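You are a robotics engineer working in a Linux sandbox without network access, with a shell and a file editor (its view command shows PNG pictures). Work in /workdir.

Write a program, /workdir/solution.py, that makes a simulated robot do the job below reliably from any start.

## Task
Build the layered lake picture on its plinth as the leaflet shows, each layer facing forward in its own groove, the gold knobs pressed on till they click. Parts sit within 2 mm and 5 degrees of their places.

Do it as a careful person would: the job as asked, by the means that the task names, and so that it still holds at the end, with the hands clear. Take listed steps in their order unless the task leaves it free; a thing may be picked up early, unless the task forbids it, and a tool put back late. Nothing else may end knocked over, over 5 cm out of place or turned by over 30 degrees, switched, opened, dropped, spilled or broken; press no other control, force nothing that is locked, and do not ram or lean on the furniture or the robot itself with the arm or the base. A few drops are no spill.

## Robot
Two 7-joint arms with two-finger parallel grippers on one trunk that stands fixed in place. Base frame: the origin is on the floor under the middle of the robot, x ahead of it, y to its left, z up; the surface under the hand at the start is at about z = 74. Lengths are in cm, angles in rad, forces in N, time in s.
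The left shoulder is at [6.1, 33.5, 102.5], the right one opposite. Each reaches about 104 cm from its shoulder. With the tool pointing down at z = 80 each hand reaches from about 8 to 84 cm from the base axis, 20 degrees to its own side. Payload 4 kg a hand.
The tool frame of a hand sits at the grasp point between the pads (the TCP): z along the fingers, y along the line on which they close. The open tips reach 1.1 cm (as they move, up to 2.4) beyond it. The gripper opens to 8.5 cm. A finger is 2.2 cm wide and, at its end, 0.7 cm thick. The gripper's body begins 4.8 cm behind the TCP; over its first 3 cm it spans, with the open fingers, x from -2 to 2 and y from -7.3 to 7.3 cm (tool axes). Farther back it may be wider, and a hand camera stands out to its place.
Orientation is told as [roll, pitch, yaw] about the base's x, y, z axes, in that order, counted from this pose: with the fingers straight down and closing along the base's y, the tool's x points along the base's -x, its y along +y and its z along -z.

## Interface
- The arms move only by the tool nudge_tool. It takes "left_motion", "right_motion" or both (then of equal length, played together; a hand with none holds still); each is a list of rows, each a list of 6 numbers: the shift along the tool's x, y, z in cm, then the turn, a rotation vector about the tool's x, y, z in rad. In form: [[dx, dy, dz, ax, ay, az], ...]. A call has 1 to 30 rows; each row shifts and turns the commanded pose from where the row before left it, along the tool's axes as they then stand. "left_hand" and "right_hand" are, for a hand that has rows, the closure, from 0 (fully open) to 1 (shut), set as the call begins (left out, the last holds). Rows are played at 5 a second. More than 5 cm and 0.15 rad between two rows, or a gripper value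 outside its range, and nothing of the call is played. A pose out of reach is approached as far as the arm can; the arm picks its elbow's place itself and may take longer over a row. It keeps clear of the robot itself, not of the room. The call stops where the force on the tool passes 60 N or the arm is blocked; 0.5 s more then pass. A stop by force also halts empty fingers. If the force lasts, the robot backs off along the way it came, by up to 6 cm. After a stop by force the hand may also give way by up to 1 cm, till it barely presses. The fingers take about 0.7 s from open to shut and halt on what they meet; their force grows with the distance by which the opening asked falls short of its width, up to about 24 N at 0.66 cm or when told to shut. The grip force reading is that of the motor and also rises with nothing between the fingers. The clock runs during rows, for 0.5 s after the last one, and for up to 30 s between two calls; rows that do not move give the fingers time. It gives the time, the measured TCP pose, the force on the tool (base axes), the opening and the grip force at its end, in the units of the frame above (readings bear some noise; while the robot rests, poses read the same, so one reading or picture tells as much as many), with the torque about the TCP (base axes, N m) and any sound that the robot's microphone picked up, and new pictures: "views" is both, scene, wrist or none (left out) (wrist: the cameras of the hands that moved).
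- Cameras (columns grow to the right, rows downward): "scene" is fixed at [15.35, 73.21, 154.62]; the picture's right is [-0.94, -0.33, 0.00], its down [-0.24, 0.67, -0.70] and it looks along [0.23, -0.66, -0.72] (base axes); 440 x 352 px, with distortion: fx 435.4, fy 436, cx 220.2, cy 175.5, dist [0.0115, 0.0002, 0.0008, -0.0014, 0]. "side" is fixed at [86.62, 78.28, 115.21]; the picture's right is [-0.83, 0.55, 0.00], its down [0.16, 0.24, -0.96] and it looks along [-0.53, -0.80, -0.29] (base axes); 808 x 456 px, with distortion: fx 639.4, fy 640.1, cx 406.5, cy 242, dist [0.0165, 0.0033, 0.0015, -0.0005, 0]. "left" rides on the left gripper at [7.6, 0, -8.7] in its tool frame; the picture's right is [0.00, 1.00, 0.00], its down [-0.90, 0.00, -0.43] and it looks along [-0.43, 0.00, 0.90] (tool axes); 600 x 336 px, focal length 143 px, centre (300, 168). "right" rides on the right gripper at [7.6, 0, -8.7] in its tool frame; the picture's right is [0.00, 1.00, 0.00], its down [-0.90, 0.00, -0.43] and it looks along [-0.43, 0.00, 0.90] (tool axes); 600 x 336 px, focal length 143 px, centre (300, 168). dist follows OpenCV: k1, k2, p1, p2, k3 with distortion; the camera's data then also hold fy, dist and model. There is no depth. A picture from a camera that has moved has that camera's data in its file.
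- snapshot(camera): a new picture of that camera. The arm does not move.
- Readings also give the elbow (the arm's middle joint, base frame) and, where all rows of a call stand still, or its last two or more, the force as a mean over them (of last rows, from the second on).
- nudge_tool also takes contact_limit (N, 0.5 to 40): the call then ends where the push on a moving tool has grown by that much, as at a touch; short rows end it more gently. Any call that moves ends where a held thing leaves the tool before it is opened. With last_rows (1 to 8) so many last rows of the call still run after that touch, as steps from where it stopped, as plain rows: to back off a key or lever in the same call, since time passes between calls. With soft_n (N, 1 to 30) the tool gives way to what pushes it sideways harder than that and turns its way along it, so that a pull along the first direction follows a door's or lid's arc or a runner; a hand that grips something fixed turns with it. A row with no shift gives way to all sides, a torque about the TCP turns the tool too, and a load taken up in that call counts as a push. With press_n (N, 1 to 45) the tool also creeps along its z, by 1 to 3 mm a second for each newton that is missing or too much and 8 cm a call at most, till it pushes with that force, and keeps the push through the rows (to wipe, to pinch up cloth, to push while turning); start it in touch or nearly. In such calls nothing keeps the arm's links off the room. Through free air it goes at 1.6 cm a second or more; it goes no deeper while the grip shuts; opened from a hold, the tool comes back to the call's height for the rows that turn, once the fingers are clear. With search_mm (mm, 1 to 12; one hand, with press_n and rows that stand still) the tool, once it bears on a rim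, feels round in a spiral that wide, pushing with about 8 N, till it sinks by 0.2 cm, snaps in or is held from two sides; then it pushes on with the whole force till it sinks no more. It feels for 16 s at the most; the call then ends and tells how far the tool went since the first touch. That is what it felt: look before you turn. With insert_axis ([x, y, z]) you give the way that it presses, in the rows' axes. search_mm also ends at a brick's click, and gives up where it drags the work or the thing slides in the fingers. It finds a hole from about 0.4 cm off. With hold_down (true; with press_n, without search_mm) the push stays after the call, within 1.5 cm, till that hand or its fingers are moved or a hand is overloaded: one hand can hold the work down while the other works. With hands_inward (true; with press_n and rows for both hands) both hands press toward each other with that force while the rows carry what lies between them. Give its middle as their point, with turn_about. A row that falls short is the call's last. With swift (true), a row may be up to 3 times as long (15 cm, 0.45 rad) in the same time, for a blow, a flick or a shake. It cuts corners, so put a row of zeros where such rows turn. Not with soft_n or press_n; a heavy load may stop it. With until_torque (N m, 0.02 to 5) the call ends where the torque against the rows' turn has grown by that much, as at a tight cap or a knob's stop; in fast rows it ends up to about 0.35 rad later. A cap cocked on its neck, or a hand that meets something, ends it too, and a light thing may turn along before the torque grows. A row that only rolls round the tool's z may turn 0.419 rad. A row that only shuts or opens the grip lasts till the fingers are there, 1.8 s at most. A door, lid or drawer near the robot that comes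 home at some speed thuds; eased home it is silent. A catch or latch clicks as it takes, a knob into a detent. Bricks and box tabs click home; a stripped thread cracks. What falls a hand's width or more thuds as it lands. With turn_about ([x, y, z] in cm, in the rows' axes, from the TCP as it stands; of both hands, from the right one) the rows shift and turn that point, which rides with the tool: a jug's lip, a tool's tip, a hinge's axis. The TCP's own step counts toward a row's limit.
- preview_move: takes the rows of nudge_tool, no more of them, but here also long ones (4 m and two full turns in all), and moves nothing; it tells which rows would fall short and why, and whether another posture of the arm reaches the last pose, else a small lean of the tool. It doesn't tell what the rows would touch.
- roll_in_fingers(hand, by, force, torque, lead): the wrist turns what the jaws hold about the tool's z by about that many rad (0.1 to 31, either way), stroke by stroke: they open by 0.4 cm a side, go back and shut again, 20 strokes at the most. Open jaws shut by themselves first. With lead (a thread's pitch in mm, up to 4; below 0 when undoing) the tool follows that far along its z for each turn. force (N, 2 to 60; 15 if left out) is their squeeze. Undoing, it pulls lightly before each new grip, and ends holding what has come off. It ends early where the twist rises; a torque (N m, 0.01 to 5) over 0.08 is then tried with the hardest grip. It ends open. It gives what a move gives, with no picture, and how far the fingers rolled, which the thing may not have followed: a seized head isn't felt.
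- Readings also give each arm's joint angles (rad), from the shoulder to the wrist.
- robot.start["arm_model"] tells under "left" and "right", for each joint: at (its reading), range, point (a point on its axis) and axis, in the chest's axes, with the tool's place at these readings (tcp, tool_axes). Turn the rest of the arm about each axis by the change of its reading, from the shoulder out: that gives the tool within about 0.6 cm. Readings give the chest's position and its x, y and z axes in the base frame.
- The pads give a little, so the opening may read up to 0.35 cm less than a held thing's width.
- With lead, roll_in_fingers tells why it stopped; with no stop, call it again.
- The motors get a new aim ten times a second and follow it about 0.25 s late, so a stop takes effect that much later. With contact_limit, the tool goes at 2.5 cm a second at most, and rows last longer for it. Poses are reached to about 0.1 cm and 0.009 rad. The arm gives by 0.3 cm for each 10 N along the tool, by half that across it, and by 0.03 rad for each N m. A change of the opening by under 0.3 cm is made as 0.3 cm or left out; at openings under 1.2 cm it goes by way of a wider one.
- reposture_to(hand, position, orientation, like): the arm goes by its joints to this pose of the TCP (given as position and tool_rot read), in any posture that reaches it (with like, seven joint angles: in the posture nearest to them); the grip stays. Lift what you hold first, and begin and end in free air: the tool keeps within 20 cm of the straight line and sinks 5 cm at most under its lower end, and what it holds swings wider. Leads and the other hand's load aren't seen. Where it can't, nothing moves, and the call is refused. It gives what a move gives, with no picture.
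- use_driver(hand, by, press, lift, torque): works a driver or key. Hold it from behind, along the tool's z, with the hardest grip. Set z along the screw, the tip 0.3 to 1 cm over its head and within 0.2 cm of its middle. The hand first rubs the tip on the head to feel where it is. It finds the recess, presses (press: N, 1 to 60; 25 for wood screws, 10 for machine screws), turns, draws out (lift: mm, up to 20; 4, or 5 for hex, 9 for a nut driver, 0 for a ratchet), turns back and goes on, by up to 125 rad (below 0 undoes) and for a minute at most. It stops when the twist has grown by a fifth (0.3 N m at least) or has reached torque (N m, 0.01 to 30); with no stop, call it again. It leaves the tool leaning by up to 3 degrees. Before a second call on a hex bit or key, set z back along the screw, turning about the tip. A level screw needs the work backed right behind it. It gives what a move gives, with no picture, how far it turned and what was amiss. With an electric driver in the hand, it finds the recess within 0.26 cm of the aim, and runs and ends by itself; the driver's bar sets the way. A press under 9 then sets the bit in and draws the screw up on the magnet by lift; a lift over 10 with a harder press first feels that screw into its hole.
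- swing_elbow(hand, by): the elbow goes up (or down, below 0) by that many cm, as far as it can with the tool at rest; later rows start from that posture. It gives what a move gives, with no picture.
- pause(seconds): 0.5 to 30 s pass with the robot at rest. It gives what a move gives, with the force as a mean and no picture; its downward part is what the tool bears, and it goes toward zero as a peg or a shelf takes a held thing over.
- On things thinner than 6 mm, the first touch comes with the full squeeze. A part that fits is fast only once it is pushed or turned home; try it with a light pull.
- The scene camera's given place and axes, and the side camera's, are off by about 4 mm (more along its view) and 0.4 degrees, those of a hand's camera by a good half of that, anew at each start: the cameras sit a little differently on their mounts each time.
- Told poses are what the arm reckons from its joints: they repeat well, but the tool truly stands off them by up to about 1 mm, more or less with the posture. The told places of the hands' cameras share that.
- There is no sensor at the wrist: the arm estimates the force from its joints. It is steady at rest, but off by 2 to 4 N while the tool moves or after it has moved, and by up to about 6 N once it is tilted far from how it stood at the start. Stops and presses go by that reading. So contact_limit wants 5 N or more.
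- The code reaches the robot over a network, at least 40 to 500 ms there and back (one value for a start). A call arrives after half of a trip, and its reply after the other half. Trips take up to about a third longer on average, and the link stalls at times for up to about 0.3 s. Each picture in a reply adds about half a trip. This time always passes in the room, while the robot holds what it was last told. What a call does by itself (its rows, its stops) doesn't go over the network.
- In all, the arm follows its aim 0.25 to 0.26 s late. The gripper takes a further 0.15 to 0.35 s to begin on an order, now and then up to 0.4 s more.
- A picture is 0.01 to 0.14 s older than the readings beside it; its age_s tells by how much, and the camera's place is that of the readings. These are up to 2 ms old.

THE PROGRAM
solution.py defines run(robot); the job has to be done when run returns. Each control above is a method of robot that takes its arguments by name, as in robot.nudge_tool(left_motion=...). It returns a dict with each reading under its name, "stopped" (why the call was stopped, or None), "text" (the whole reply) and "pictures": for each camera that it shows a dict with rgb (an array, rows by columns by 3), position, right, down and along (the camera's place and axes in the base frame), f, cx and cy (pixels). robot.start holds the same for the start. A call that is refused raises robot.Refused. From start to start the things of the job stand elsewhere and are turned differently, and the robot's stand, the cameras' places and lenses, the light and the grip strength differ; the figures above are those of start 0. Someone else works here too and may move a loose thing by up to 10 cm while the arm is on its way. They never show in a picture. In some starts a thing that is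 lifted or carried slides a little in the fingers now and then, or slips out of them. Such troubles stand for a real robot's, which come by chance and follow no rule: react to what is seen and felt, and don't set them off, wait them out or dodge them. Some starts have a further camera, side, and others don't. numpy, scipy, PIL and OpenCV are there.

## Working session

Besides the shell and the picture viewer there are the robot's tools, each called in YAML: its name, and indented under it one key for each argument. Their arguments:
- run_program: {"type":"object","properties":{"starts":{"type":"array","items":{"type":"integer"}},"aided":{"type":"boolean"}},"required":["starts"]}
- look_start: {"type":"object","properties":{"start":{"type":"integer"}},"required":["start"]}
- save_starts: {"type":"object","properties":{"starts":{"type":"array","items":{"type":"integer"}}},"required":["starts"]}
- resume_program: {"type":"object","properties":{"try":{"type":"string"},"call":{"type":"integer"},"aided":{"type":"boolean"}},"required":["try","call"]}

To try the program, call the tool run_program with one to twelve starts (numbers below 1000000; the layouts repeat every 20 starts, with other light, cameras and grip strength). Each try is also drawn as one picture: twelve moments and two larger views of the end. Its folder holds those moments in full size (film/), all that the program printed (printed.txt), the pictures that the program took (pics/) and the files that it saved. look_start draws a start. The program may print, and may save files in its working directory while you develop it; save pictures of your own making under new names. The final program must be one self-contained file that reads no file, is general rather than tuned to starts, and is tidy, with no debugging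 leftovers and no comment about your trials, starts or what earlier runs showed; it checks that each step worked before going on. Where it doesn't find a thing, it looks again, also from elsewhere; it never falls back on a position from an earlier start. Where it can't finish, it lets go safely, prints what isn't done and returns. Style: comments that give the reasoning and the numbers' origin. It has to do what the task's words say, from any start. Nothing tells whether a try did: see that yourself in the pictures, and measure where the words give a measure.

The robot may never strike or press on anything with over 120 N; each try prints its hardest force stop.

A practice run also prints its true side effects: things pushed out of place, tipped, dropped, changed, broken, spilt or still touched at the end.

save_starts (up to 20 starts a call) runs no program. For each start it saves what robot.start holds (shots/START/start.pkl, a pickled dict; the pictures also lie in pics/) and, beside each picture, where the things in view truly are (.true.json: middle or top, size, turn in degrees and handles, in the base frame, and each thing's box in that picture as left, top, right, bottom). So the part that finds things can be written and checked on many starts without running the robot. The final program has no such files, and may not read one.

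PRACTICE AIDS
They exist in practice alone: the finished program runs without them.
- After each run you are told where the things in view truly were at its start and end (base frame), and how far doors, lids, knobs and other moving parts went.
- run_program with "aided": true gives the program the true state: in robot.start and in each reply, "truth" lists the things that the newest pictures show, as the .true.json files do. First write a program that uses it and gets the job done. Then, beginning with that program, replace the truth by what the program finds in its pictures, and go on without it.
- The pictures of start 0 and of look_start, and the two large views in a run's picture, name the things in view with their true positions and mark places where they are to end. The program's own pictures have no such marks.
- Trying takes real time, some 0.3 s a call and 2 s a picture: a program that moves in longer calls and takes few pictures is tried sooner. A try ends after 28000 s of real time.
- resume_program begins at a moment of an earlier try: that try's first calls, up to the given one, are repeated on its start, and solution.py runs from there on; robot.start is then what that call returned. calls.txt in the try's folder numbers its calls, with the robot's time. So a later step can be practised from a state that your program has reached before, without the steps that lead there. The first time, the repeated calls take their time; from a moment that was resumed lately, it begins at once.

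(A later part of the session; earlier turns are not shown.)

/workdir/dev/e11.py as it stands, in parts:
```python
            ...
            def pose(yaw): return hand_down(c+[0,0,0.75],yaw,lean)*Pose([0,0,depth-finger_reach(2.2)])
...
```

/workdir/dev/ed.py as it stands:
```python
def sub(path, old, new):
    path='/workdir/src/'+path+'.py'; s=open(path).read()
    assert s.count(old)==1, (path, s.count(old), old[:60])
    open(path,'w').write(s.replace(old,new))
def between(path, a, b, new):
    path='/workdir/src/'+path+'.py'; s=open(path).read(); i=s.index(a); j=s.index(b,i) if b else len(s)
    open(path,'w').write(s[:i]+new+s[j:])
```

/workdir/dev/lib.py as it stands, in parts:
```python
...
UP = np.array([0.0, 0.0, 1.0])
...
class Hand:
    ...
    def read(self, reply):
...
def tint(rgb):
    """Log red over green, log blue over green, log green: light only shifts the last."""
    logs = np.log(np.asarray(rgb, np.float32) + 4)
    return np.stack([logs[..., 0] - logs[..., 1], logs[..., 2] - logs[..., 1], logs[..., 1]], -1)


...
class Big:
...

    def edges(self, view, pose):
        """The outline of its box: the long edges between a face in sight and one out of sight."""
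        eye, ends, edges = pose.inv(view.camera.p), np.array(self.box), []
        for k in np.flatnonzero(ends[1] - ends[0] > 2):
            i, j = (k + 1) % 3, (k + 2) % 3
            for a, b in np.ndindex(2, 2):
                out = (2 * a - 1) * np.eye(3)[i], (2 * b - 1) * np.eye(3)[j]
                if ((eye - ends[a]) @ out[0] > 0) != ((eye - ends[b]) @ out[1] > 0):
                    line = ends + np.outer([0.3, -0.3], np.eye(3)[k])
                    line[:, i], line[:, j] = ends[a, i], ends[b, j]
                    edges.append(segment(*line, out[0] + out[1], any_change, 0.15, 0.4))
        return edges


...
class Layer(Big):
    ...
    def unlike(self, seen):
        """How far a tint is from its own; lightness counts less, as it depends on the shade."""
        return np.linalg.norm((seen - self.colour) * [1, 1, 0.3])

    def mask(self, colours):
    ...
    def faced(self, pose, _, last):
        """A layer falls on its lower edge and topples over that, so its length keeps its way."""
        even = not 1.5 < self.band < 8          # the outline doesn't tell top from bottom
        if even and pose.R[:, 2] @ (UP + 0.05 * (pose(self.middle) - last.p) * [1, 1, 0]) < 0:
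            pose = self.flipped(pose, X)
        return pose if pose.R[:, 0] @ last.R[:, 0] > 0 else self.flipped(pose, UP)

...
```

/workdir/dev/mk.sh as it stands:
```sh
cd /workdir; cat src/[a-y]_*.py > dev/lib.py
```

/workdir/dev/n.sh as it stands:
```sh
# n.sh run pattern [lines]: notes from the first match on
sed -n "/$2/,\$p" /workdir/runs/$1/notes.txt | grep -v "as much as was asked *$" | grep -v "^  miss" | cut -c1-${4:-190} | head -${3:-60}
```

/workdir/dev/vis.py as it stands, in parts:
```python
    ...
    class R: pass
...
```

resume_program:
  try: "022_start8"
  call: 90
  aided: true

```text
start 8: the program ran to its end; ended at 495 s after 188 calls; force stops 0; side effects: none; picture: runs/028_start8/film.png
truly, at the start (base frame, cm): picture plinth middle [52.0, -2.4, 75.2], turned -83.0 degrees; grooved frame side middle [56.5, -21.2, 81.5], turned -90.0 degrees; grooved frame side middle [56.5, -28.2, 81.5], turned -90.0 degrees; window mount middle [39.2, 23.5, 79.6], turned -88.0 degrees; reeds layer middle [46.8, 23.8, 79.6], turned -88.0 degrees; boat layer middle [54.4, 24.0, 79.6], turned -88.0 degrees; lake layer middle [35.4, 23.4, 79.6], turned -88.0 degrees; pines layer middle [58.2, 24.1, 79.6], turned -88.0 degrees; mountain layer middle [43.0, 23.7, 79.6], turned -88.0 degrees; sky layer middle [50.6, 23.9, 79.6], turned -88.0 degrees; open top plate middle [49.0, -36.3, 75.9], turned 0.0 degrees; pegged paper rose middle [47.8, -25.7, 76.1], turned 95.0 degrees; pegged paper rose middle [34.1, -21.6, 75.3], turned -17.0 degrees; gold knob middle [38.0, -10.4, 75.0], turned 126.0 degrees; gold knob middle [36.0, -35.5, 75.8], turned 106.0 degrees; picture layer board middle [46.8, 23.8, 75.0], turned -88.0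 degrees
truly, at the end (base frame, cm): picture plinth middle [52.1, -2.4, 75.2], turned -83.0 degrees; grooved frame side middle [52.6, 4.5, 81.5], turned -83.0 degrees; grooved frame side middle [54.3, -8.8, 81.5], turned 98.0 degrees; window mount middle [39.2, 23.5, 79.6], turned -88.0 degrees; reeds layer middle [51.9, -2.4, 81.2], turned -83.0 degrees; boat layer middle [52.7, -2.3, 81.2], turned -83.0 degrees; lake layer middle [47.2, 61.7, 78.8], turned 86.0 degrees; pines layer middle [41.9, 62.1, 74.1], turned 85.0 degrees; mountain layer middle [50.7, 46.8, 74.1], turned 98.0 degrees; sky layer middle [32.8, 48.4, 74.1], turned 82.0 degrees; open top plate middle [49.0, -36.3, 75.9], turned 0.0 degrees; pegged paper rose middle [47.8, -25.7, 76.1], turned 95.0 degrees; pegged paper rose middle [34.1, -21.6, 75.3], turned -17.0 degrees; gold knob middle [38.0, -10.4, 75.0], turned 126.0 degrees; gold knob middle [36.0, -35.5, 75.8], turned 106.0 degrees; lake picture leaflet middle [79.7, 1.2, 87.3], turned -94.0 degrees
!! set_layer the reeds layer isn't where it was
!! set_layer the layers aren't to be seen in their rack
done
```

```bash
cd /workdir && sh dev/n.sh 028_start8 "== fallen" 120 200
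```

```text
(no output)
```

View /workdir/runs/028_start8/film.png

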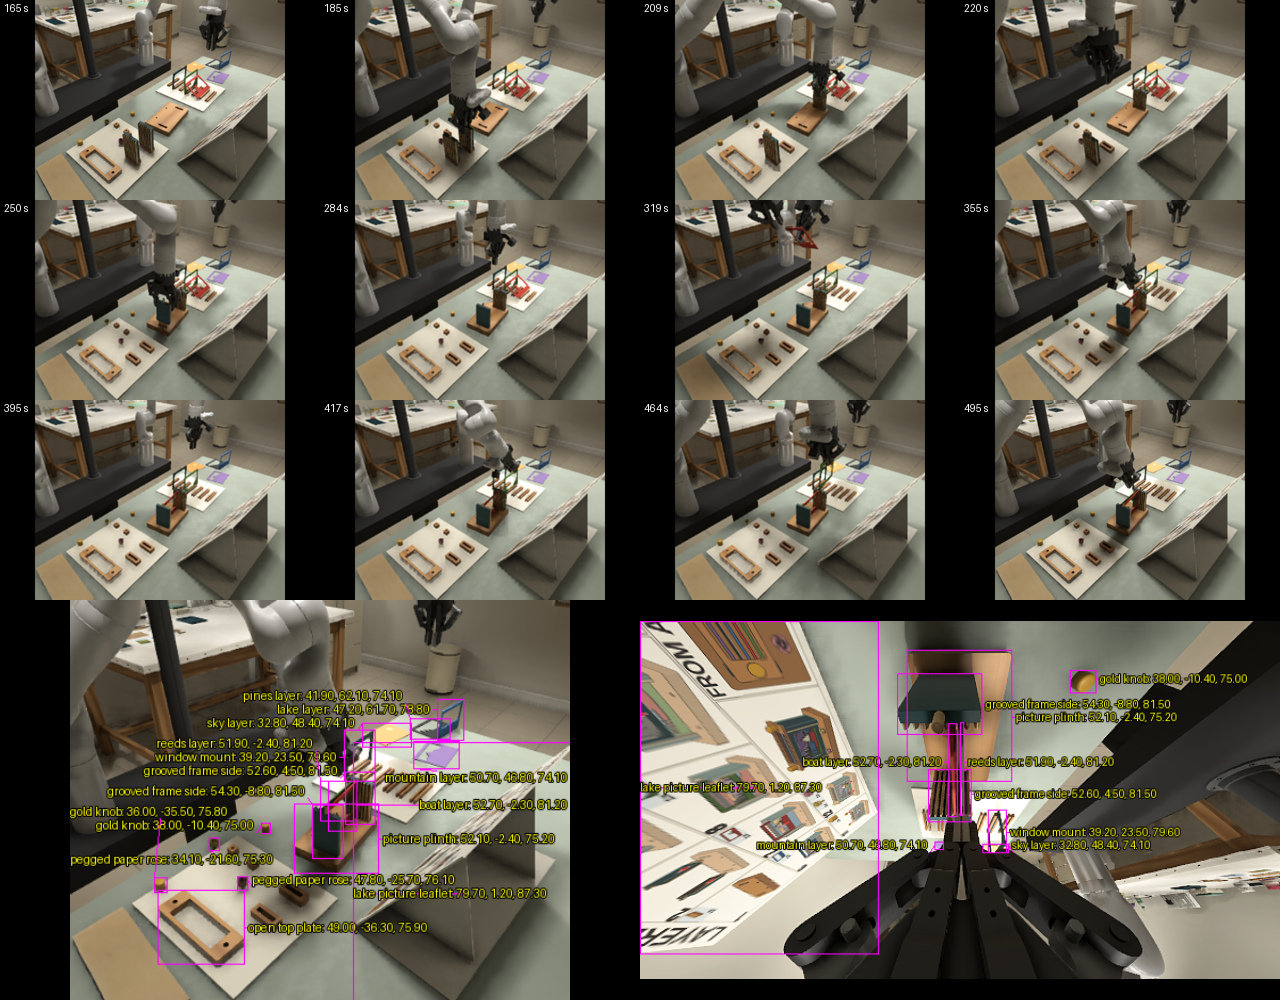

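```bash
cd /workdir && sh dev/n.sh 028_start8 "== set_layer" 120 200
```

```text
== set_layer ['boat layer'] left 51 t264
  sought boat layer 4 [50.59 24.   78.39] tilt 59 cost 0.00
  sought boat layer 4 [50.55 23.98 78.24] tilt 60 cost 0.03
  found 19 [50.48 24.02 78.3 ] tilt 57 yaw -88 402 440
  plan cost 24.6 left [-5.96  2.19  4.37] [ 0.   -0.9  -0.43] 0.97 tilt 7 3
  near 3 22 [ 0.12 -0.05  0.03] [ 0.38 -0.04 -0.69] [0.01 0.04 0.02] 160 161
  gripped 0.83 25 N [0.03 0.01 0.07]
  ~true in hand 23 boat layer [-1.33  6.16  1.46] tilt 58
  near 3 26 [0.03 0.24 0.02] [1.11 0.78 0.57] [0.04 0.01 0.04] 252 287
  gripped 0.29 20 N [0.04 0.02 0.05]
  ~true in hand 27 boat layer [1.12 0.02 4.72] tilt 38
  ~true in hand 28 boat layer [1.17 0.07 4.75] tilt 1
  plinth 28 [-0.1   0.02  0.  ] -0.16 [0.05 0.03] 80 96
  slid 28 -0.00 -0.8 5 5
  slid 28 -0.00 -0.8 5 5
  give 0.00 0.00 False
  give 0.01 0.06 False
  give 0.08 0.06 False
  give -0.02 0.06 False
  plinth 29 [ 0.08  0.01 -0.  ] 0.19 [0.04 0.01] 118 128
== set_layer ['reeds layer'] left 106 t355
reeds layer 30 [-0.17 -0.82  0.08] [ 0.04 -0.    0.1 ] [0.1  0.03] 22 40
reeds layer 31 [ 0.11 -0.02 -0.27] [0.   0.   0.06] [0.02 0.03] 28 38
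reeds layer 32 [ 0.   -0.   -0.29] [ 0.    0.   -0.03] [0.02 0.03] 28 38
!! set_layer the reeds layer isn't where it was 113 
== set_layer ['reeds layer'] left 115 t367
  board [46.6 23.7 74.8] 3.0000000000000004 0.7167952060699463
!! set_layer the layers aren't to be seen in their rack 119 
== set_layer ['reeds layer'] left 121 t374
  sought reeds layer 4 [46.33 23.84 79.87] tilt 174 cost 0.18
  sought reeds layer 4 [46.34 23.78 79.73] tilt 173 cost 0.15
  found 44 [46.34 23.93 79.28] tilt 174 yaw -88 311 440
  plan cost 33.3 left [ 2.9   0.   -0.44] [-0.64  0.    0.76] 0.3 tilt 41 3
  near 3 47 [-0.1  -0.    1.14] [-0.06 -0.21  0.18] [0.04 0.01 0.02] 202 243
  gripped 0.29 20 N [ 0.03 -0.03  0.03]
  ~true in hand 48 reeds layer [ 0.4  -0.05  4.57] tilt 6
  near 3 51 [-0.19 -0.08 -1.58] [ 0.62  0.12 -0.29] [0.04 0.01 0.03] 234 264
  gripped 0.29 21 N [-0.   -0.03 -0.07]
  ~true in hand 52 reeds layer [ 1.26 -0.1   4.54] tilt 97
  ~true in hand 53 reeds layer [1.28 0.08 4.53] tilt 180
  plinth 53 [-0.04  0.03 -0.01] -0.11 [0.05 0.03] 71 88
  slid 53 0.00 1.3 5 5
  slid 53 0.00 1.3 5 5
  give 0.00 0.00 False
  give 0.28 -0.29 False
  blocked [0.12 0.02 9.55]
  ~true in hand 54 reeds layer [1.34 0.05 4.54] tilt 180
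  plinth 54 [ 0.07 -0.03 -0.01] -0.01 [0.06 0.03] 67 87
  slid 54 0.00 0.1 5 5
  give 0.00 0.00 False
  give 0.38 -0.29 False
  blocked [ 0.1  -0.03  9.59]
  ~true in hand 55 reeds layer [1.37 0.11 4.53] tilt 180
  plinth 55 [-0.04  0.01 -0.01] -0.02 [0.06 0.03] 69 86
  slid 55 0.00 0.0 5 5
  give 0.00 0.00 False
  give 0.03 0.00 False
  give 0.05 0.00 False
  give 0.04 0.00 False
  plinth 56 [-0.07 -0.03 -0.05] 0.09 [0.03 0.01] 127 137
```

```bash
cd /workdir && cat src/c_view.py src/d_models.py
```

```text
# ---------------------------------------------------------------- pictures

# The hand camera's nominal place on the tool (from the robot's description).
MOUNT = Pose([7.56, 0.0, -8.73], np.array([[0, 1, 0], [-0.9025, 0, -0.4307], [-0.4307, 0, 0.9025]]).T)


def finger_reach(opening):
    """How far the tips stand beyond the TCP; they move on an arc as they shut."""
    return 2.4 - 1.3 * (max(opening, 0.0) / 8.5) ** 2.6


class Box:
    """A box given by its frame and its lower and upper corner in that frame."""

    def __init__(self, pose, low, high):
        self.pose, self.low, self.high = pose, np.array(low, float), np.array(high, float)

    def hides(self, eye, points, grow=0.0):
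        """Whether the box, grown all round, lies between the eye above and each point under its top."""
        back = self.pose.inv
        a = back(eye)
        ray = back(points) - a
        ray[np.abs(ray) < 1e-9] = 1e-9
        t0, t1 = (self.low - grow - a) / ray, (self.high + grow - a) / ray
        enter, leave = np.minimum(t0, t1).max(1), np.maximum(t0, t1).min(1)
        top = self.pose((self.low + self.high) / 2)[2] + np.abs(self.pose.R[2]) @ (self.high - self.low) / 2
        return (enter < leave) & (enter < 1) & (leave > 0) & (points[:, 2] < top - 0.15)

    def distance(self, points):
        local = self.pose.inv(points)
        return np.linalg.norm(np.maximum(0, np.maximum(self.low - local, local - self.high)), axis=1)


class View:
    """A hand camera's picture. fix is the camera's true frame within the told one."""

    def __init__(self, picture, fix, opening):
        axes = np.array([picture["right"], picture["down"], picture["along"]], float).T
        self.told = Pose(picture["position"], Rotation.from_matrix(axes).as_matrix())
        self.camera = self.told * fix
        self.tool = self.told * MOUNT.inv
        self.opening = opening
        self.f = float(picture["f"])
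        self.centre = np.array([picture["cx"] - 0.5, picture["cy"] - 0.5])   # as array indices
        self.rgb = np.asarray(picture["rgb"], np.float32)
        if picture.get("dist") is not None:
            (cx, cy), fy = self.centre, picture.get("fy", self.f)
            self.rgb = cv2.undistort(self.rgb, np.array([[self.f, 0, cx], [0, fy, cy], [0, 0, 1]]),
                                     np.array(picture["dist"], float), None,
                                     np.array([[self.f, 0, cx], [0, self.f, cy], [0, 0, 1]]))

    def pixels(self, points, camera=None):
        local = (camera or self.camera).inv(points)
        return self.f * local[..., :2] / np.maximum(local[..., 2:], 0.1) + self.centre

    def rays(self, pixels):
        plane = (np.asarray(pixels, float) - self.centre) / self.f
        return np.concatenate([plane, np.ones_like(plane[..., :1])], -1) @ self.camera.R.T

    def on_level(self, pixels, z):
        rays = self.rays(pixels)
        return self.camera.p + rays * (z - self.camera.p[2]) / rays[..., 2:]

    def sample(self, pixels, image=None):
        pixels = np.asarray(pixels, np.float32)
        grid = pixels.reshape(pixels.shape[0], -1, 2)
        image = self.rgb if image is None else image
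        out = cv2.remap(image, grid, None, cv2.INTER_LINEAR, borderMode=cv2.BORDER_REPLICATE)
        return out.reshape(pixels.shape[:-1] + image.shape[2:])

    def inside(self, pixels, margin=3):
        height, width = self.rgb.shape[:2]
        return (pixels > margin).all(-1) & (pixels < [width - 1 - margin, height - 1 - margin]).all(-1)

    def shows(self, points, boxes=(), grow=0.25):
        """Whether points are in the picture, and hidden neither by the gripper nor by boxes."""
        half, tip = self.opening / 2, finger_reach(self.opening)
        gripper = [Box(self.tool, [-2, -4.5, -12], [2, 4.5, -4.8])]
        for hand in (self.tool, self.tool * flat(0, 0, 0, np.pi)):      # each finger, and the links behind it
            gripper += [Box(hand, [-1.1, half, -3], [1.1, half + 1.3, tip]),
                        Box(hand, [-1.3, half, -12], [1.3, 7.3, tip - 4.2])]
        seen = self.inside(self.pixels(points))
        for box in [*gripper, *boxes]:
            seen &= ~box.hides(self.camera.p, points, grow)
        return seen


def woodness(rgb):
    """Red over green, which shade hardly changes: wood 0.16, board 0.02, table -0.03."""
    return (rgb[..., 0] - rgb[..., 1]) / (rgb[..., 0] + rgb[..., 1] + 12)


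def lightness(rgb):
    return np.log(rgb.sum(-1) + 20)


def any_change(rgb):
    return np.log(rgb + 10)


def ink(rgb):
    """High for what is dyed or dark, low for the white board."""
    return (rgb.max(-1) - 2 * rgb.min(-1)) / 100


class Edges:
    """Points on a part's edges, each with the edge's direction and the way out of the part.

    cue maps colours to a number that falls by at least drop from inside to outside,
    or to three numbers of which one changes by that much.
    """

    def __init__(self, points, along, out, cue, drop):
        self.points = np.asarray(points, float).reshape(-1, 3)
        self.along = np.broadcast_to(along, self.points.shape)
        self.out = np.broadcast_to(out, self.points.shape)
        self.cue, self.drop = cue, drop

    def placed(self, pose):
        return Edges(pose(self.points), self.along @ pose.R.T, self.out @ pose.R.T, self.cue, self.drop)

    def only(self, keep):
        return Edges(self.points[keep], self.along[keep], self.out[keep], self.cue, self.drop)


def segment(a, b, out, cue, drop, spacing=0.35):
    a, b = np.array(a, float), np.array(b, float)
    n = max(2, int(round(np.linalg.norm(b - a) / spacing)) + 1)
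    return Edges(np.linspace(a, b, n), unit(b - a), np.array(out, float), cue, drop)


def circle(centre, radius, cue, drop, n=16):
    """A level circle; a negative radius makes it a hole."""
    angle = np.arange(n) * 2 * np.pi / n
    out = np.c_[np.cos(angle), np.sin(angle), np.zeros(n)]
    return Edges(np.array(centre) + abs(radius) * out, np.cross(UP, out), np.sign(radius) * out, cue, drop)


def measure(view, pose, edges, reach, boxes=()):
    """Find the edges near where the pose puts them.

    Returns the model points found, their picture normals, how far along these they lie,
    and how many were looked for.
    """
    world = pose(edges.points)
    at = view.pixels(world)
    keep = view.shows(world, boxes)
    if not keep.any():
        return np.zeros((0, 3)), np.zeros((0, 2)), np.zeros(0), 0
    world, at = world[keep], at[keep]
    along = view.pixels(world + 0.01 * edges.along[keep] @ pose.R.T) - at
    along /= np.linalg.norm(along, axis=1, keepdims=True) + 1e-12
    normal = along[:, ::-1] * [1, -1]
    outward = view.pixels(world + 0.01 * edges.out[keep] @ pose.R.T) - at
    normal *= np.sign((normal * outward).sum(1, keepdims=True))
    steps = np.arange(-reach - 2.5, reach + 2.51, 0.5)
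    line = at[:, None] + steps[:, None] * normal[:, None]
    profile = sum(view.sample(line + k * along[:, None]) for k in (-0.7, 0, 0.7)) / 3
    cue = edges.cue(profile)
    fall = cue[:, 3:-7] + cue[:, 2:-8] - cue[:, 7:-3] - cue[:, 8:-2]
    if fall.ndim == 3:
        fall = np.abs(fall).max(2)
    best = np.argmax(fall * (1 - 0.3 * (steps[5:-5] / reach) ** 2), 1)
    rows = np.arange(len(best))
    good = fall[rows, best] / 2 > edges.drop
    # Below a pixel: unmix each colour into the inner and the outer one. The shares need not add up to 1,
    # as the ground darkens toward a part; the fourth channel only holds them near it where the hues are alike.
    window = profile[rows[:, None], best[:, None] + np.arange(1, 10)]
    window = np.concatenate([window, np.full(window.shape[:2] + (1,), 15.0)], -1)
    sides = np.stack([window[:, :2].mean(1), window[:, -2:].mean(1)], 1)
    mix = 1 - (window @ np.linalg.pinv(sides))[..., 0]
    centre = steps[best + 5]
    offset = centre + 1.75 - 0.5 * mix[:, 1:-1].sum(1)
    good &= np.abs(offset - centre) < 1.3
    return edges.points[keep][good], normal[good], ((at * normal).sum(1) + offset)[good], int(keep.sum())


class Fit:
    """Moves a model's numbers x till its edges lie on those in the pictures.

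    place(x) gives a (camera, part) pose for each view; edges(view, part) gives the edges to seek.
    spread is how far each number is expected to be from its first guess; boxes(view) gives what is in the way.
    """

    def __init__(self, views, place, edges, guess, spread, reaches=(6, 3, 1.5), boxes=None):
        guess, spread = np.array(guess, float), np.array(spread, float)
        x = guess.copy()
        for reach in reaches:
            found, self.sought = [], 0
            for view, (camera, part) in zip(views, place(x)):
                seen_as = view.camera * camera.inv * part
                parts = [measure(view, seen_as, e, reach, boxes(view) if boxes else ()) for e in edges(view, seen_as)]
                found.append([np.concatenate([p[i] for p in parts]) for i in range(3)])
                self.sought += sum(p[3] for p in parts)

            def misses(x):
                return np.concatenate([(view.pixels(part(points), camera) * normal).sum(1) - target
                                       for view, (camera, part), (points, normal, target)
                                       in zip(views, place(x), found)])

            miss = misses(x)
            J = np.stack([(misses(x + d) - miss) * 1e3 for d in np.diag(spread) * 1e-3], 1)
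            step = np.zeros(len(x))
            # Outliers lose their say step by step; 0.5 px is an edge point's worth.
            for scale in reach * np.array([1.0, 0.6, 0.4, 0.3, 0.3]):
                weight = 1 / (1 + ((miss + J @ step) / scale) ** 2) ** 2 / 0.5 ** 2
                normal_matrix = J.T @ (J * weight[:, None]) + np.eye(len(x))
                step = -np.linalg.solve(normal_matrix, J.T @ (weight * miss) + (x - guess) / spread)
            x = x + step * spread
        self.x, self.miss, self.found = x, misses(x), found
        self.error = np.sqrt(np.diag(np.linalg.inv(normal_matrix))) * spread
        self.count = int((np.abs(self.miss) < 0.8).sum())
        self.share = self.count / max(self.sought, 1)


# ---------------------------------------------------------------- the kit

PLINTH = (9.0, 5.4, 2.4)        # half length, half depth, height; its frame lies in its top
SLOT = (6.95, 1.4)
ROSE_HOLE = (4.0, -3.5)


def slab_edges(view, pose, half, height, cue, drop, way=1, corner=0.7, feet=True):
    """The outline of a slab, or with way = -1 of a window in it.

    Each side of the outline is a top edge, or the foot of a wall that is in sight.
    """
    eye, edges = pose.inv(view.camera.p), []
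    for axis in (0, 1):
        for sign in (-1, 1):
            out, along = sign * np.eye(3)[axis], np.eye(3)[1 - axis] * (half[1 - axis] - corner)
            wall = way * (eye @ out - half[axis]) * height / (eye[2] + height) * view.f / eye[2]
            # A wall under 3 px wide blurs into its top edge.
            if wall < 0.5 or (wall > 3 if feet else wall < 1.5):
                middle = out * half[axis] - UP * height * (wall > 3)
                edges.append(segment(middle - along, middle + along, way * out, cue, drop))
    return edges


def plinth_edges(view, pose):
    """The outline, and the rims of the dark slots and holes."""
    edges = slab_edges(view, pose, PLINTH[:2], PLINTH[2], woodness, 0.04)
    for sign in (-1, 1):
        x, y = sign * SLOT[0], SLOT[1]
        edges.append(circle([sign * ROSE_HOLE[0], ROSE_HOLE[1], 0], -0.32, any_change, 0.2, 8))
        for k in (-1, 1):
            edges.append(segment([x + k * 0.44, y - 1.6, 0], [x + k * 0.44, y + 1.6, 0], [-k, 0, 0], lightness, 0.2, 0.6))
            edges.append(segment([x - 0.15, y + k * 2.03, 0], [x + 0.15, y + k * 2.03, 0], [0, -k, 0], lightness, 0.2))
    return edges


# A side's frame lies where its tenon leaves the panel; x is the way that its grooves face.
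PANEL = (0.435, 2.97, 9.8)      # half thickness, half width, height
RIB, TENON, PIN, PIN_RADIUS = 0.52, 1.4, 1.8, 0.4
SIDE_BOX = ([-PANEL[0], -PANEL[1], 0], [PANEL[0] + RIB, PANEL[1], PANEL[2]])


def lack_of_red(rgb):
    return -np.log(rgb[..., 0] + 10)


def side_edges(view, pose):
    """The outline of the teal panel. Ribs cover its inner face, so that never counts as teal."""
    t, w, h = PANEL
    eye = pose.inv(view.camera.p)
    back, near = eye[0] < -t, np.sign(eye[1])
    end = abs(eye[1]) > w + 0.5

    def edge(a, b, out, spacing=0.35):
        return segment(a, b, out, lack_of_red, 0.15, spacing)

    edges = [edge([-t + 0.2, -near * w, h], [t - 0.2, -near * w, h], [0, -near, 0], 0.15)]
    if end:
        edges += [edge([t, near * w, 0.4], [t, near * w, h - 0.4], [1, 0, 0]),
                  edge([-t + 0.2, near * w, 0], [t - 0.2, near * w, 0], [0, 0, -1], 0.1),
                  segment([-t + 0.2, near * w, h], [t - 0.2, near * w, h], UP, any_change, 0.12, 0.1)]
    if back:
        edges += [edge([-t, -w + 0.3, 0], [-t, w - 0.3, 0], [0, 0, -1]),
                  edge([-t, -near * w, 0.4], [-t, -near * w, h - 0.4], [0, -near, 0])]
    else:
        edges += [edge([-t, sign * 1.2, h], [-t, sign * (w - 0.2), h], [-1, 0, 0]) for sign in (-1, 1)]
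        if end:
            edges.append(edge([-t, near * w, 0.4], [-t, near * w, h - 0.4], [-1, 0, 0]))
    return edges


def held_side_edges(view, pose):
    """The edges that cross a side in the hand: its foot and its top, on the face under the camera."""
    t, w, h = PANEL
    eye = pose.inv(view.camera.p)
    if abs(eye[1]) > w:
        a, b = np.array([[0.2 - t, w, 0], [t - 0.2, w, 0]]) * [1, np.sign(eye[1]), 1]
    else:
        a, b = np.array([[-t, 1.0, 0], [-t, 1.6, 0]])
    edges = [segment(a, b, -UP, lack_of_red, 0.15, 0.1), segment(a + h * UP, b + h * UP, UP, any_change, 0.12, 0.1)]
    return edges if abs(eye[1]) > w or eye[0] < 0 else edges[1:]       # the ribs hide the inner face


def top_edges(view, pose):
    """What shows of a standing side from above: the teal top's outline and the pin's far rim."""
    t, w, h = PANEL
    eye = pose.inv(view.camera.p)
    rim = circle([0, 0, h + PIN], PIN_RADIUS, woodness, 0.06, 16)
    edges = [rim.only(rim.out @ eye < 1.5)]
    for sign in (-1, 1):
        if eye[0] > -t - 0.3:
            edges.append(segment([-t, sign * 1.5, h], [-t, sign * (w - 0.2), h], [-1, 0, 0], lack_of_red, 0.15, 0.2))
        if sign * eye[1] < w + 0.3:
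            edges.append(segment([0.2 - t, sign * w, h], [t - 0.2, sign * w, h], [0, sign, 0], lack_of_red, 0.15, 0.08))
    return edges


# A layer's frame lies in the middle of its lower edge; its front faces -y, as the plinth's does.
LAYER = (6.45, 0.15, 9.6)       # half width, half thickness, height
LAYER_BOX = ([-LAYER[0], -LAYER[1], 0], LAYER)
GROOVE_PITCH = 0.8


def layer_edges(view, pose):
    """The outline of a layer seen edge-on from above, where it stands out beyond the rack's rails."""
    w, t, h = LAYER
    eye = pose.inv(view.camera.p)
    edges = []
    for end in (-1, 1):
        edges.append(segment([end * w, -0.06, h], [end * w, 0.06, h], [end, 0, 0], ink, 0.2, 0.03))
        for face in (-1, 1):
            inner = [end * w, face * t, 2.5] if face * eye[1] > t else [end * 4.3, face * t, h]
            edges.append(segment(inner, [end * (w - 0.2), face * t, h - 0.05], [0, face, 0], ink, 0.2,
                                 np.linalg.norm(np.subtract(inner, [end * w, 0, h])) / 7))
    return edges


def layer_corner(view, pose):
    """Of a layer in the hand, the lower corner under the camera ends the outline."""
    end = np.sign(pose.inv(view.camera.p)[0])
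    return [segment([end * LAYER[0], -0.04, 0], [end * LAYER[0], 0.04, 0], [end, 0, 0], ink, 0.15, 0.02)]


RACK_PITCH = 3.8
RAILS = ([-5.05, -0.85, 0], [5.05, 0.85, 1.2])      # the pair that makes a slot
PLATE = (8.2, 2.8, 0.7)         # half length, half width, thickness; its frame lies in its top
WINDOW = (5.6, 2.05)
PLATE_BOX = ([-PLATE[0], -PLATE[1], -PLATE[2]], [PLATE[0], PLATE[1], 0])


def plate_edges(view, pose, cue=woodness, drop=0.04, feet=True):
    return (slab_edges(view, pose, PLATE[:2], PLATE[2], cue, drop, 1, 0.5, feet)
            + slab_edges(view, pose, WINDOW, PLATE[2], cue, drop, -1, 0.5, feet))


def held_plate_edges(view, pose):
    """In the hand the plate may be seen against other wood."""
    return plate_edges(view, pose, any_change, 0.1) + [circle([s * SLOT[0], 0, 0], -0.44, any_change, 0.15) for s in (-1, 1)]


def fitted_plate_edges(view, pose):
    """On the frame the feet of the plate's walls are lost against the layers, so only top edges count."""
    return plate_edges(view, pose, any_change, 0.12, False)
```

```bash
cd /workdir && cat src/e_plan.py; cat dev/t71.py
```

```text
# ---------------------------------------------------------------- the table from above

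TABLE = 74.0                    # its height, from the robot's description
BOARD = (14.0, 12.5, 0.8)       # half sizes and thickness of the two white boards
CELL = 0.3
GRID = np.stack(np.meshgrid(np.arange(10, 85, CELL), np.arange(-66, 54, CELL), indexing="ij"), -1)


def level(z):
    return np.concatenate([GRID, np.full(GRID.shape[:2] + (1,), float(z))], -1)


def footprint(pose, half_x, half_y):
    local = (GRID - pose.p[:2]) @ pose.R[:2, :2]
    return (np.abs(local) < [half_x, half_y]).all(-1)


def near(point, radius):
    return np.linalg.norm(GRID - point[:2], axis=-1) < radius


def plan(view, image, z):
    """A picture's values as they would lie on a level plane; nan where that isn't in sight."""
    pixels = view.pixels(level(z))
    tips = view.pixels(view.tool([1.1, 0, 2.7]))[1]
    values = view.sample(pixels, np.asarray(image, np.float32))
    values[~view.inside(pixels) | (pixels[..., 1] > tips)] = np.nan
    return values


def tint(rgb):
    """Log red over green, log blue over green, log green: light only shifts the last."""
    logs = np.log(np.asarray(rgb, np.float32) + 4)
    return np.stack([logs[..., 0] - logs[..., 1], logs[..., 2] - logs[..., 1], logs[..., 1]], -1)


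def table_tint(view):
    """The table's tint: the greener of the two big pale surfaces, table and boards."""
    seen = plan(view, tint(cv2.blur(view.rgb, (3, 3))), TABLE)[GRID[..., 0] > 20]
    seen = seen[(np.abs(seen[:, :2]) < 0.3).all(1) & (seen[:, 2] > 4.2)]
    if len(seen) < 1000:
        raise Trouble("the table isn't in sight")
    return np.median(seen[seen[:, 0] < np.percentile(seen[:, 0], 15) + 0.04], 0)


class Colours:
    """What a picture's pixels are made of, judged against the table's tint."""

    def __init__(self, rgb, table):
        self.tint = tint(rgb) - table
        self.red, self.blue, self.light = np.moveaxis(self.tint, -1, 0)
        self.glare = rgb[..., 1] > 228          # only a sunlit board is this bright; it loses its tint
        self.strength = np.hypot(self.red - 0.06, self.blue + 0.02)
        self.hue = np.degrees(np.arctan2(self.blue + 0.02, self.red - 0.06))

    def dyed(self, low, high, strength):
        return ((self.hue - low) % 360 < high - low) & (self.strength > strength)

    @property
    def plain(self):                # bare table or board, in light or in shade
        return (self.strength < 0.15) & (self.light > -0.8)

    @property
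    def table(self):
        return self.plain & (self.red < 0.04) & ~self.glare

    @property
    def wood(self):
        return self.dyed(-60, -25, 0.19)

    @property
    def teal(self):
        return (self.red < -0.05) & (np.abs(self.blue) < 0.25) & ((self.light < -0.15) | (self.blue - self.red > 0.2))


def search(score, inner, outer, yaws=np.arange(0, 180, 3), within=None):
    """The level pose at which a shape fits a score map best, and how well (1 at most).

    inner and outer are rectangles (x, y, half x, half y). The score should be 1 in the
    inner ones and -1 in what the outer ones add to them.
    """
    score = np.nan_to_num(score).astype(np.float32)
    size = int(max(np.hypot(abs(x) + a, abs(y) + b) for x, y, a, b in outer) / CELL) + 1
    steps = np.arange(-size, size + 1) * CELL
    offsets = np.stack(np.meshgrid(steps, steps, indexing="ij"), -1)
    within = np.ones(score.shape, bool) if within is None else within
    rows, columns = np.nonzero(within)
    crop = tuple(slice(max(0, i.min() - size), i.max() + size + 1) for i in (rows, columns))
    best = (-np.inf,)
    for yaw in np.radians(yaws):
        local = offsets @ about_z(yaw)[:2, :2]

        def cover(rectangles):
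            return np.max([np.clip((r[2:] - np.abs(local - r[:2])) / CELL + 0.5, 0, 1).prod(-1)
                           for r in np.array(rectangles)], 0)

        core = cover(inner)
        rim = np.maximum(cover(outer) - core, 0)
        kernel = (core / core.sum() - rim / rim.sum()) / 2
        fit = cv2.filter2D(score[crop], -1, kernel.astype(np.float32), borderType=cv2.BORDER_CONSTANT)
        fit[~within[crop]] = -1
        at = np.unravel_index(fit.argmax(), fit.shape)
        if fit[at] > best[0]:
            best = (float(fit[at]), GRID[crop][at], yaw)
    return flat(*best[1], TABLE, best[2]), best[0]


def agreed(maps):
    """The least of several maps, each counting only where it shows something."""
    return np.fmin.reduce(maps)


def find_plinth(views, near_to=None):
    """The plinth by its wooden top; which way it faces is left open."""
    score = agreed([plan(v, v.colours.wood * 1.0 - v.colours.plain, TABLE + PLINTH[2]) for v in views])
    pose, fit = search(score, [(0, 0, *PLINTH[:2])], [(0, 0, PLINTH[0] + 1.8, PLINTH[1] + 1.8)],
                       within=None if near_to is None else near(near_to, 14))
    return pose.raised(PLINTH[2]), fit


def find_board(views, within):
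    """A white board, with its long sides' axis as x. What stands on it counts for nothing."""
    score = agreed([plan(v, v.colours.plain * 1.0 - 2 * v.colours.table, TABLE + BOARD[2]) for v in views])
    pose, fit = search(score, [(0, 0, *BOARD[:2])], [(0, 0, BOARD[0] + 1.5, BOARD[1] + 1.5)], within=within)
    return pose.raised(BOARD[2]), fit


def find_sides(views, within):
    """Sides standing in their holders: a teal top, either side of the pin, over a dark column."""
    top = TABLE + PLINTH[2] + PANEL[2]
    maps = [np.nan_to_num(plan(v, v.colours.teal, top - 0.1)) for v in views]
    maps += [plan(v, ~v.colours.plain | (v.colours.light < -0.25), top - down) for v in views for down in (4, 8)]
    score, found = 2 * agreed(maps) - 1, []
    within = within & ndimage.binary_dilation(score > 0, iterations=8)
    while within.any() and len(found) < 2:
        pose, fit = search(score, [(0, s * 1.9, PANEL[0], 1.1) for s in (-1, 1)],
                           [(0, s * 2.5, PANEL[0] + 1.2, 1.7) for s in (-1, 1)], np.arange(0, 180, 3), within)
        if fit < 0.3:
            break
        within &= ~near(pose.p, 5)
        pose = pose.raised(PLINTH[2])
        # The grooves are on the side where the ribs' wood shows beside the teal.
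        ribs = np.array([[0.8, y, PANEL[2] - 0.1] for y in np.arange(-2.8, 2.9, 0.2) if abs(y) > 1])
        ways = [pose, pose * flat(0, 0, 0, np.pi)]
        reds = [sum(v.sample(v.pixels(way(ribs)), v.colours.red).mean() for v in views) for way in ways]
        note("  side", pose.p, "%.2f" % fit, np.array(reds))
        found.append(ways[int(np.argmax(reds))])
    return found


def find_plate(views, away):
    """The top plate by its wooden frame round a plain window."""
    score = agreed([plan(v, v.colours.wood * 1.0 - v.colours.plain, TABLE + 2.0) for v in views])
    (x, y, _), (a, b) = PLATE, WINDOW
    bars = [(0, s * (y + b) / 2, x, (y - b) / 2) for s in (-1, 1)]
    bars += [(s * (x + a) / 2, 0, (x - a) / 2, y) for s in (-1, 1)]
    return search(score, bars, [(0, 0, x + 1.2, y + 1.2)], within=~away)


def find_rack(views, slots, board):
    """The rack by the top edges of the layers that still stand in these slots (-3 to 3)."""
    top = TABLE + BOARD[2] + LAYER[2]
    score = 2 * agreed([plan(v, ~v.colours.plain, top - 0.1) for v in views]) - 1
    # The layers stand along the board's short sides, their fronts toward the robot.
    yaw = np.degrees(board.yaw + np.pi / 2) % 180 - 180
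    pose, fit = search(score, [(0, RACK_PITCH * k, LAYER[0], 0.25) for k in slots],
                       [(0, RACK_PITCH * k, LAYER[0] + 1.5, 1.3) for k in slots],
                       yaw + np.arange(-6, 6.1, 1.5), near(board.p, 1.8))
    return pose.raised(BOARD[2]), fit


def layer_tint(views, pose):
    """The tint of a layer's top bar, from the views that see it from aside."""
    samples = []
    for view in views:
        eye = pose.inv(view.camera.p)
        bar = pose([[x, np.sign(eye[1]) * LAYER[1], LAYER[2] - 0.45] for x in np.arange(-6, 6.1, 0.5)])
        seen = view.shows(bar)
        if seen.sum() > 8:
            samples.append((abs(eye[1]) / eye[2], np.median(view.sample(view.pixels(bar[seen]), view.colours.tint), 0)))
    if not samples:
        raise Trouble("a layer isn't in sight")
    return max(samples, key=lambda sample: sample[0])[1]
exec(open('/workdir/dev/vis.py').read())
def note(*a): print(*a)
D=pickle.load(open('dev/drops.pkl','rb')); D.update(pickle.load(open('dev/drops2.pkl','rb')))
P=lambda d: Pose(d['p'],d['R'])
def setup(key):
    name,E,table,S=D[key]; views=[]; num=''.join(c for c in key if c.isdigit())
    if S is None or 'board' not in S: S=D[num][3]
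    for e in E:
        v=View(e['pic'],Pose(e['fp'],e['fR']),e['w']); v.colours=Colours(v.rgb,table); v.index=0; views.append(v)
    b=builder(num,0); b.plinth,b.board,b.rack_board=P(S['plinth']),P(S['board']),P(S['rack_board']); b.leaflet_x=b.board.p[0]+16; b.right.chain.wall=b.board.p[1]-WALL
    if 'rack' in S:
        kind=[l for l in LAYERS if l.name.startswith(name)][0]; b.rack_pose=P(S['rack_pose']); b.rack={l:S['rack'][l.name.split()[0]] for l in LAYERS[LAYERS.index(kind):]}
        b.last=b.stand(kind); seats=[Pose([0,SLOT[1],0])]
    else:
        kind=Side() if name=='side' else Plate(); b.rack_pose=b.rack_board*flat(0,0,0,np.pi/2); b.last=P(S['last']); b.built=[]
        seats=[flat(SLOT[0],SLOT[1],0,np.pi)] if name=='side' else [flat(0,SLOT[1],10.5,y) for y in (0,np.pi)]
        if name=='side':
            t=[t for e in E for t in e['truth'] if 'side' in t['name'] and t['tilt']<5]
            b.spare=[Box(flat(*t[0]['centre'][:2],76.4,np.radians(t[0]['yaw'])),[-1,-3,0],[1,3,9.8])] if t else []
    it=[0]
    def look_down(hand,p,z,yaws):
        it[0]+=1; return views[(it[0]-1)%len(views)]
    b.look_down=look_down; b.use=lambda h: None
    return b,kind,seats
if __name__=='__main__':
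  for key in sys.argv[1:] or [k for k in D if k.isdigit() or 'side' in k or 'plate' in k]:
    b,kind,seats=setup(key); print('==',key,kind.name)
    try:
        part,views,stains=b.seek(kind); t0=time.time()
        boxes=b.furniture()+b.standing(kind,part)
        if b.rack: print('   in rack frame',b.rack_pose.inv(part.p),b.rack_pose.inv(part([0,0,9.6])),sorted(RACK_PITCH*k for l,k in b.rack.items() if l is not kind))
        b.plan_rescue(kind,part,views,stains,boxes,seats); print('   %.1f s'%(time.time()-t0))
    except Trouble as why: print('   !!',why)
```

```bash
cd /workdir && cat dev/vis.py | head -60; python3 - <<'E'
exec(open('/workdir/dev/ed.py').read())
sub('e_plan','''        self.tint = tint(rgb) - table
''','''        self.base, self.tint = table, tint(rgb) - table
''')
sub('g_fallen','''    def edges(self, view, pose):
        """The outline of its box''','''    def cue(self, view):
        return any_change

    def edges(self, view, pose):
        """The outline of its box''')
sub('g_fallen','out[0] + out[1], any_change, 0.15, 0.4))','out[0] + out[1], self.cue(view), 0.12, 0.4))')
sub('g_fallen','''        return np.linalg.norm((seen - self.colour) * [1, 1, 0.3])
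''','''        return np.linalg.norm((seen - self.colour) * [1, 1, 0.3], axis=-1)

    def cue(self, view):
        """Its own colour, so that a bar's inner edge isn't taken for the outer one."""
        return lambda rgb: -self.unlike(tint(rgb) - view.colours.base)
''')
sub('g_fallen','''        if even and pose.R[:, 2] @ (UP + 0.05 * (pose(self.middle) - last.p) * [1, 1, 0]) < 0:
''','''        if pose.R[2, 2] < -0.3 or (even and pose.R[:, 2] @ (UP + 0.05 * (pose(self.middle) - last.p) * [1, 1, 0]) < 0):
''')
E
sh dev/mk.sh; grep -n "plan cost\|near " runs/026_start8/notes.txt
```

```text
exec(open('/workdir/dev/lib.py').read())
def note(*a): pass
import pickle,glob,json,sys,time
np.set_printoptions(suppress=True,precision=2,linewidth=220)
def truth(e,name): return [t for t in e['truth'] if t['name']==name]
def crop(v,c,hw,hh,s=6,gain=1.0,pts=(),gamma=1.0):
    x0,y0=int(c[0]-hw),int(c[1]-hh)
    M=np.array([[1/s,0,x0-.5+.5/s],[0,1/s,y0-.5+.5/s]])
    im=cv2.warpAffine(np.ascontiguousarray(v.rgb[:,:,::-1]),M,(2*hw*s,2*hh*s),flags=cv2.INTER_CUBIC|cv2.WARP_INVERSE_MAP)
    im=(np.clip(im*gain/255,0,1)**gamma*255).astype(np.uint8)
    for P,col in pts:
        for u in np.reshape(P,(-1,2)): cv2.circle(im,(int((u[0]-x0+.5)*s),int((u[1]-y0+.5)*s)),1,col,-1)
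    return im
def grid(ims,cols,f='v/a.png'):
    H=max(i.shape[0] for i in ims);W=max(i.shape[1] for i in ims)
    ims=[cv2.copyMakeBorder(i,0,H-i.shape[0],0,W-i.shape[1],0) for i in ims]
    while len(ims)%cols: ims.append(np.zeros_like(ims[0]))
    cv2.imwrite('/workdir/'+f,np.vstack([np.hstack(ims[r:r+cols]) for r in range(0,len(ims),cols)]))
def label(im,t):
    cv2.putText(im,str(t),(3,13),0,0.45,(0,255,255),1); return im
def foundpts(F,i,v,part,cam=None):
    P,n,t=F.found[i]; at=v.pixels(part(P),cam); return [(at,(0,255,0)),(at+n*(t-(at*n).sum(1))[:,None],(0,0,255))]
def load(path,n=None):
    L=pickle.load(open(path+'/log.pkl','rb'))[:n]; tables={}
    for i,e in enumerate(L):
        v=View(e['pic'],Pose(e['fp'],e['fR']),e['w'])
        if e['side'] not in tables: tables[e['side']]=table_tint(v)
        v.colours=Colours(v.rgb,tables[e['side']]); v.index=i; e['v']=v
    return L
def tpose(e,name,z=None,k=0):
    t=[t for t in e['truth'] if t['name']==name][k]; c=t['centre']
    return flat(c[0],c[1],c[2] if z is None else z,np.radians(t['yaw']))
def builder(s,nlayers=7,plate=False):
    class R: pass
    r=R(); r.start=pickle.load(open(f'/workdir/shots/{int(s)%20}/start.pkl','rb')); b=Builder(r)
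    for k in (-1,1):
        slot=flat(k*SLOT[0],SLOT[1],0,np.pi*(k>0)); b.built.append((slot,*SIDE_BOX)); b.marks.append((slot,top_edges))
    for k in range(nlayers): b.built.append((Pose([0,SLOT[1]+GROOVE_PITCH*(3-k),0]),*LAYER_BOX))
    if plate: seat=Pose([0,SLOT[1],PANEL[2]+PLATE[2]]); b.built.append((seat,*PLATE_BOX)); b.marks=[(seat,fitted_plate_edges)]
    return b
def scene(s,L,k,nl=7,plate=True):
    T={}
    for e in L[:k+1]:
        for u in e['truth'] or []: T[u['name']]=u
    b=builder(s,nl,plate); P=lambda n,z: flat(*T[n]['centre'][:2],z,np.radians(T[n]['yaw']))
    b.plinth,b.board,b.rack_board=P('picture plinth',76.4),P('picture frame board',74.8)*flat(0,0,0,np.pi/2),P('picture layer board',74.8)*flat(0,0,0,np.pi/2)
    b.leaflet_x=b.board.p[0]+16; b.T=T
    return b
42:  plan cost 24.6 left [-5.96  2.19  4.37] [ 0.   -0.9  -0.43] 0.97 tilt 7 3
43:  near 3 22 [ 0.11 -0.03  0.04] [ 1.53 -0.17 -0.3 ] [0.01 0.05 0.02] 165 169
46:  near 3 26 [0.02 0.23 0.07] [0.11 0.26 0.19] [0.03 0.01 0.03] 262 299
119:  plan cost 22.5 left [ 5.96 -1.95  3.9 ] [0. 1. 0.] 0.97 tilt 13 2
122:  near 3 53 [-0.04 -0.02 -0.05] [-0.47 -0.12 -1.08] [0.01 0.02 0.01] 297 301
125:  near 3 57 [-0.05 -0.09 -0.07] [ 0.44 -0.16  0.33] [0.03 0.01 0.02] 264 281
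136:  plan cost 21.4 left [ 5.96 -1.95  3.33] [0. 1. 0.] 0.97 tilt 1 2
137:  near 2 69 [-0.08  0.24  0.02] [-0.65  0.13 -0.2 ] [0.02 0.04 0.01] 186 186
145:  plan cost 22.0 right [-5.96 -1.95  3.33] [0. 1. 0.] 0.97 tilt 1 3
146:  near 3 81 [ 0.17  0.14 -0.15] [-1.07  0.21  0.3 ] [0.01 0.03 0.01] 288 288
154:  plan cost 24.8 left [ 4.05 -1.95  9.12] [0. 1. 0.] 0.97 tilt 0 2
155:  near 3 93 [ 0.06  0.22 -0.01] [0.31 0.04 0.69] [0.01 0.02 0.01] 330 330
163:  plan cost 23.4 right [-5.96 -1.95  4.48] [0. 1. 0.] 0.97 tilt 1 3
164:  near 3 105 [ 0.18  0.21 -0.17] [-0.57  0.28  0.55] [0.01 0.03 0.01] 299 299
172:  plan cost 21.9 left [ 5.96 -1.95  3.9 ] [0. 1. 0.] 0.97 tilt 0 2
173:  near 2 116 [-0.04  0.17  0.02] [-0.27  0.02 -0.18] [0.02 0.04 0.01] 188 189
181:  plan cost 24.6 right [-4.05 -1.95  9.12] [0. 1. 0.] 0.97 tilt 1 3
182:  near 3 128 [ 0.11  0.11 -0.14] [-0.33  0.28 -0.06] [0.01 0.02 0.01] 330 330
```

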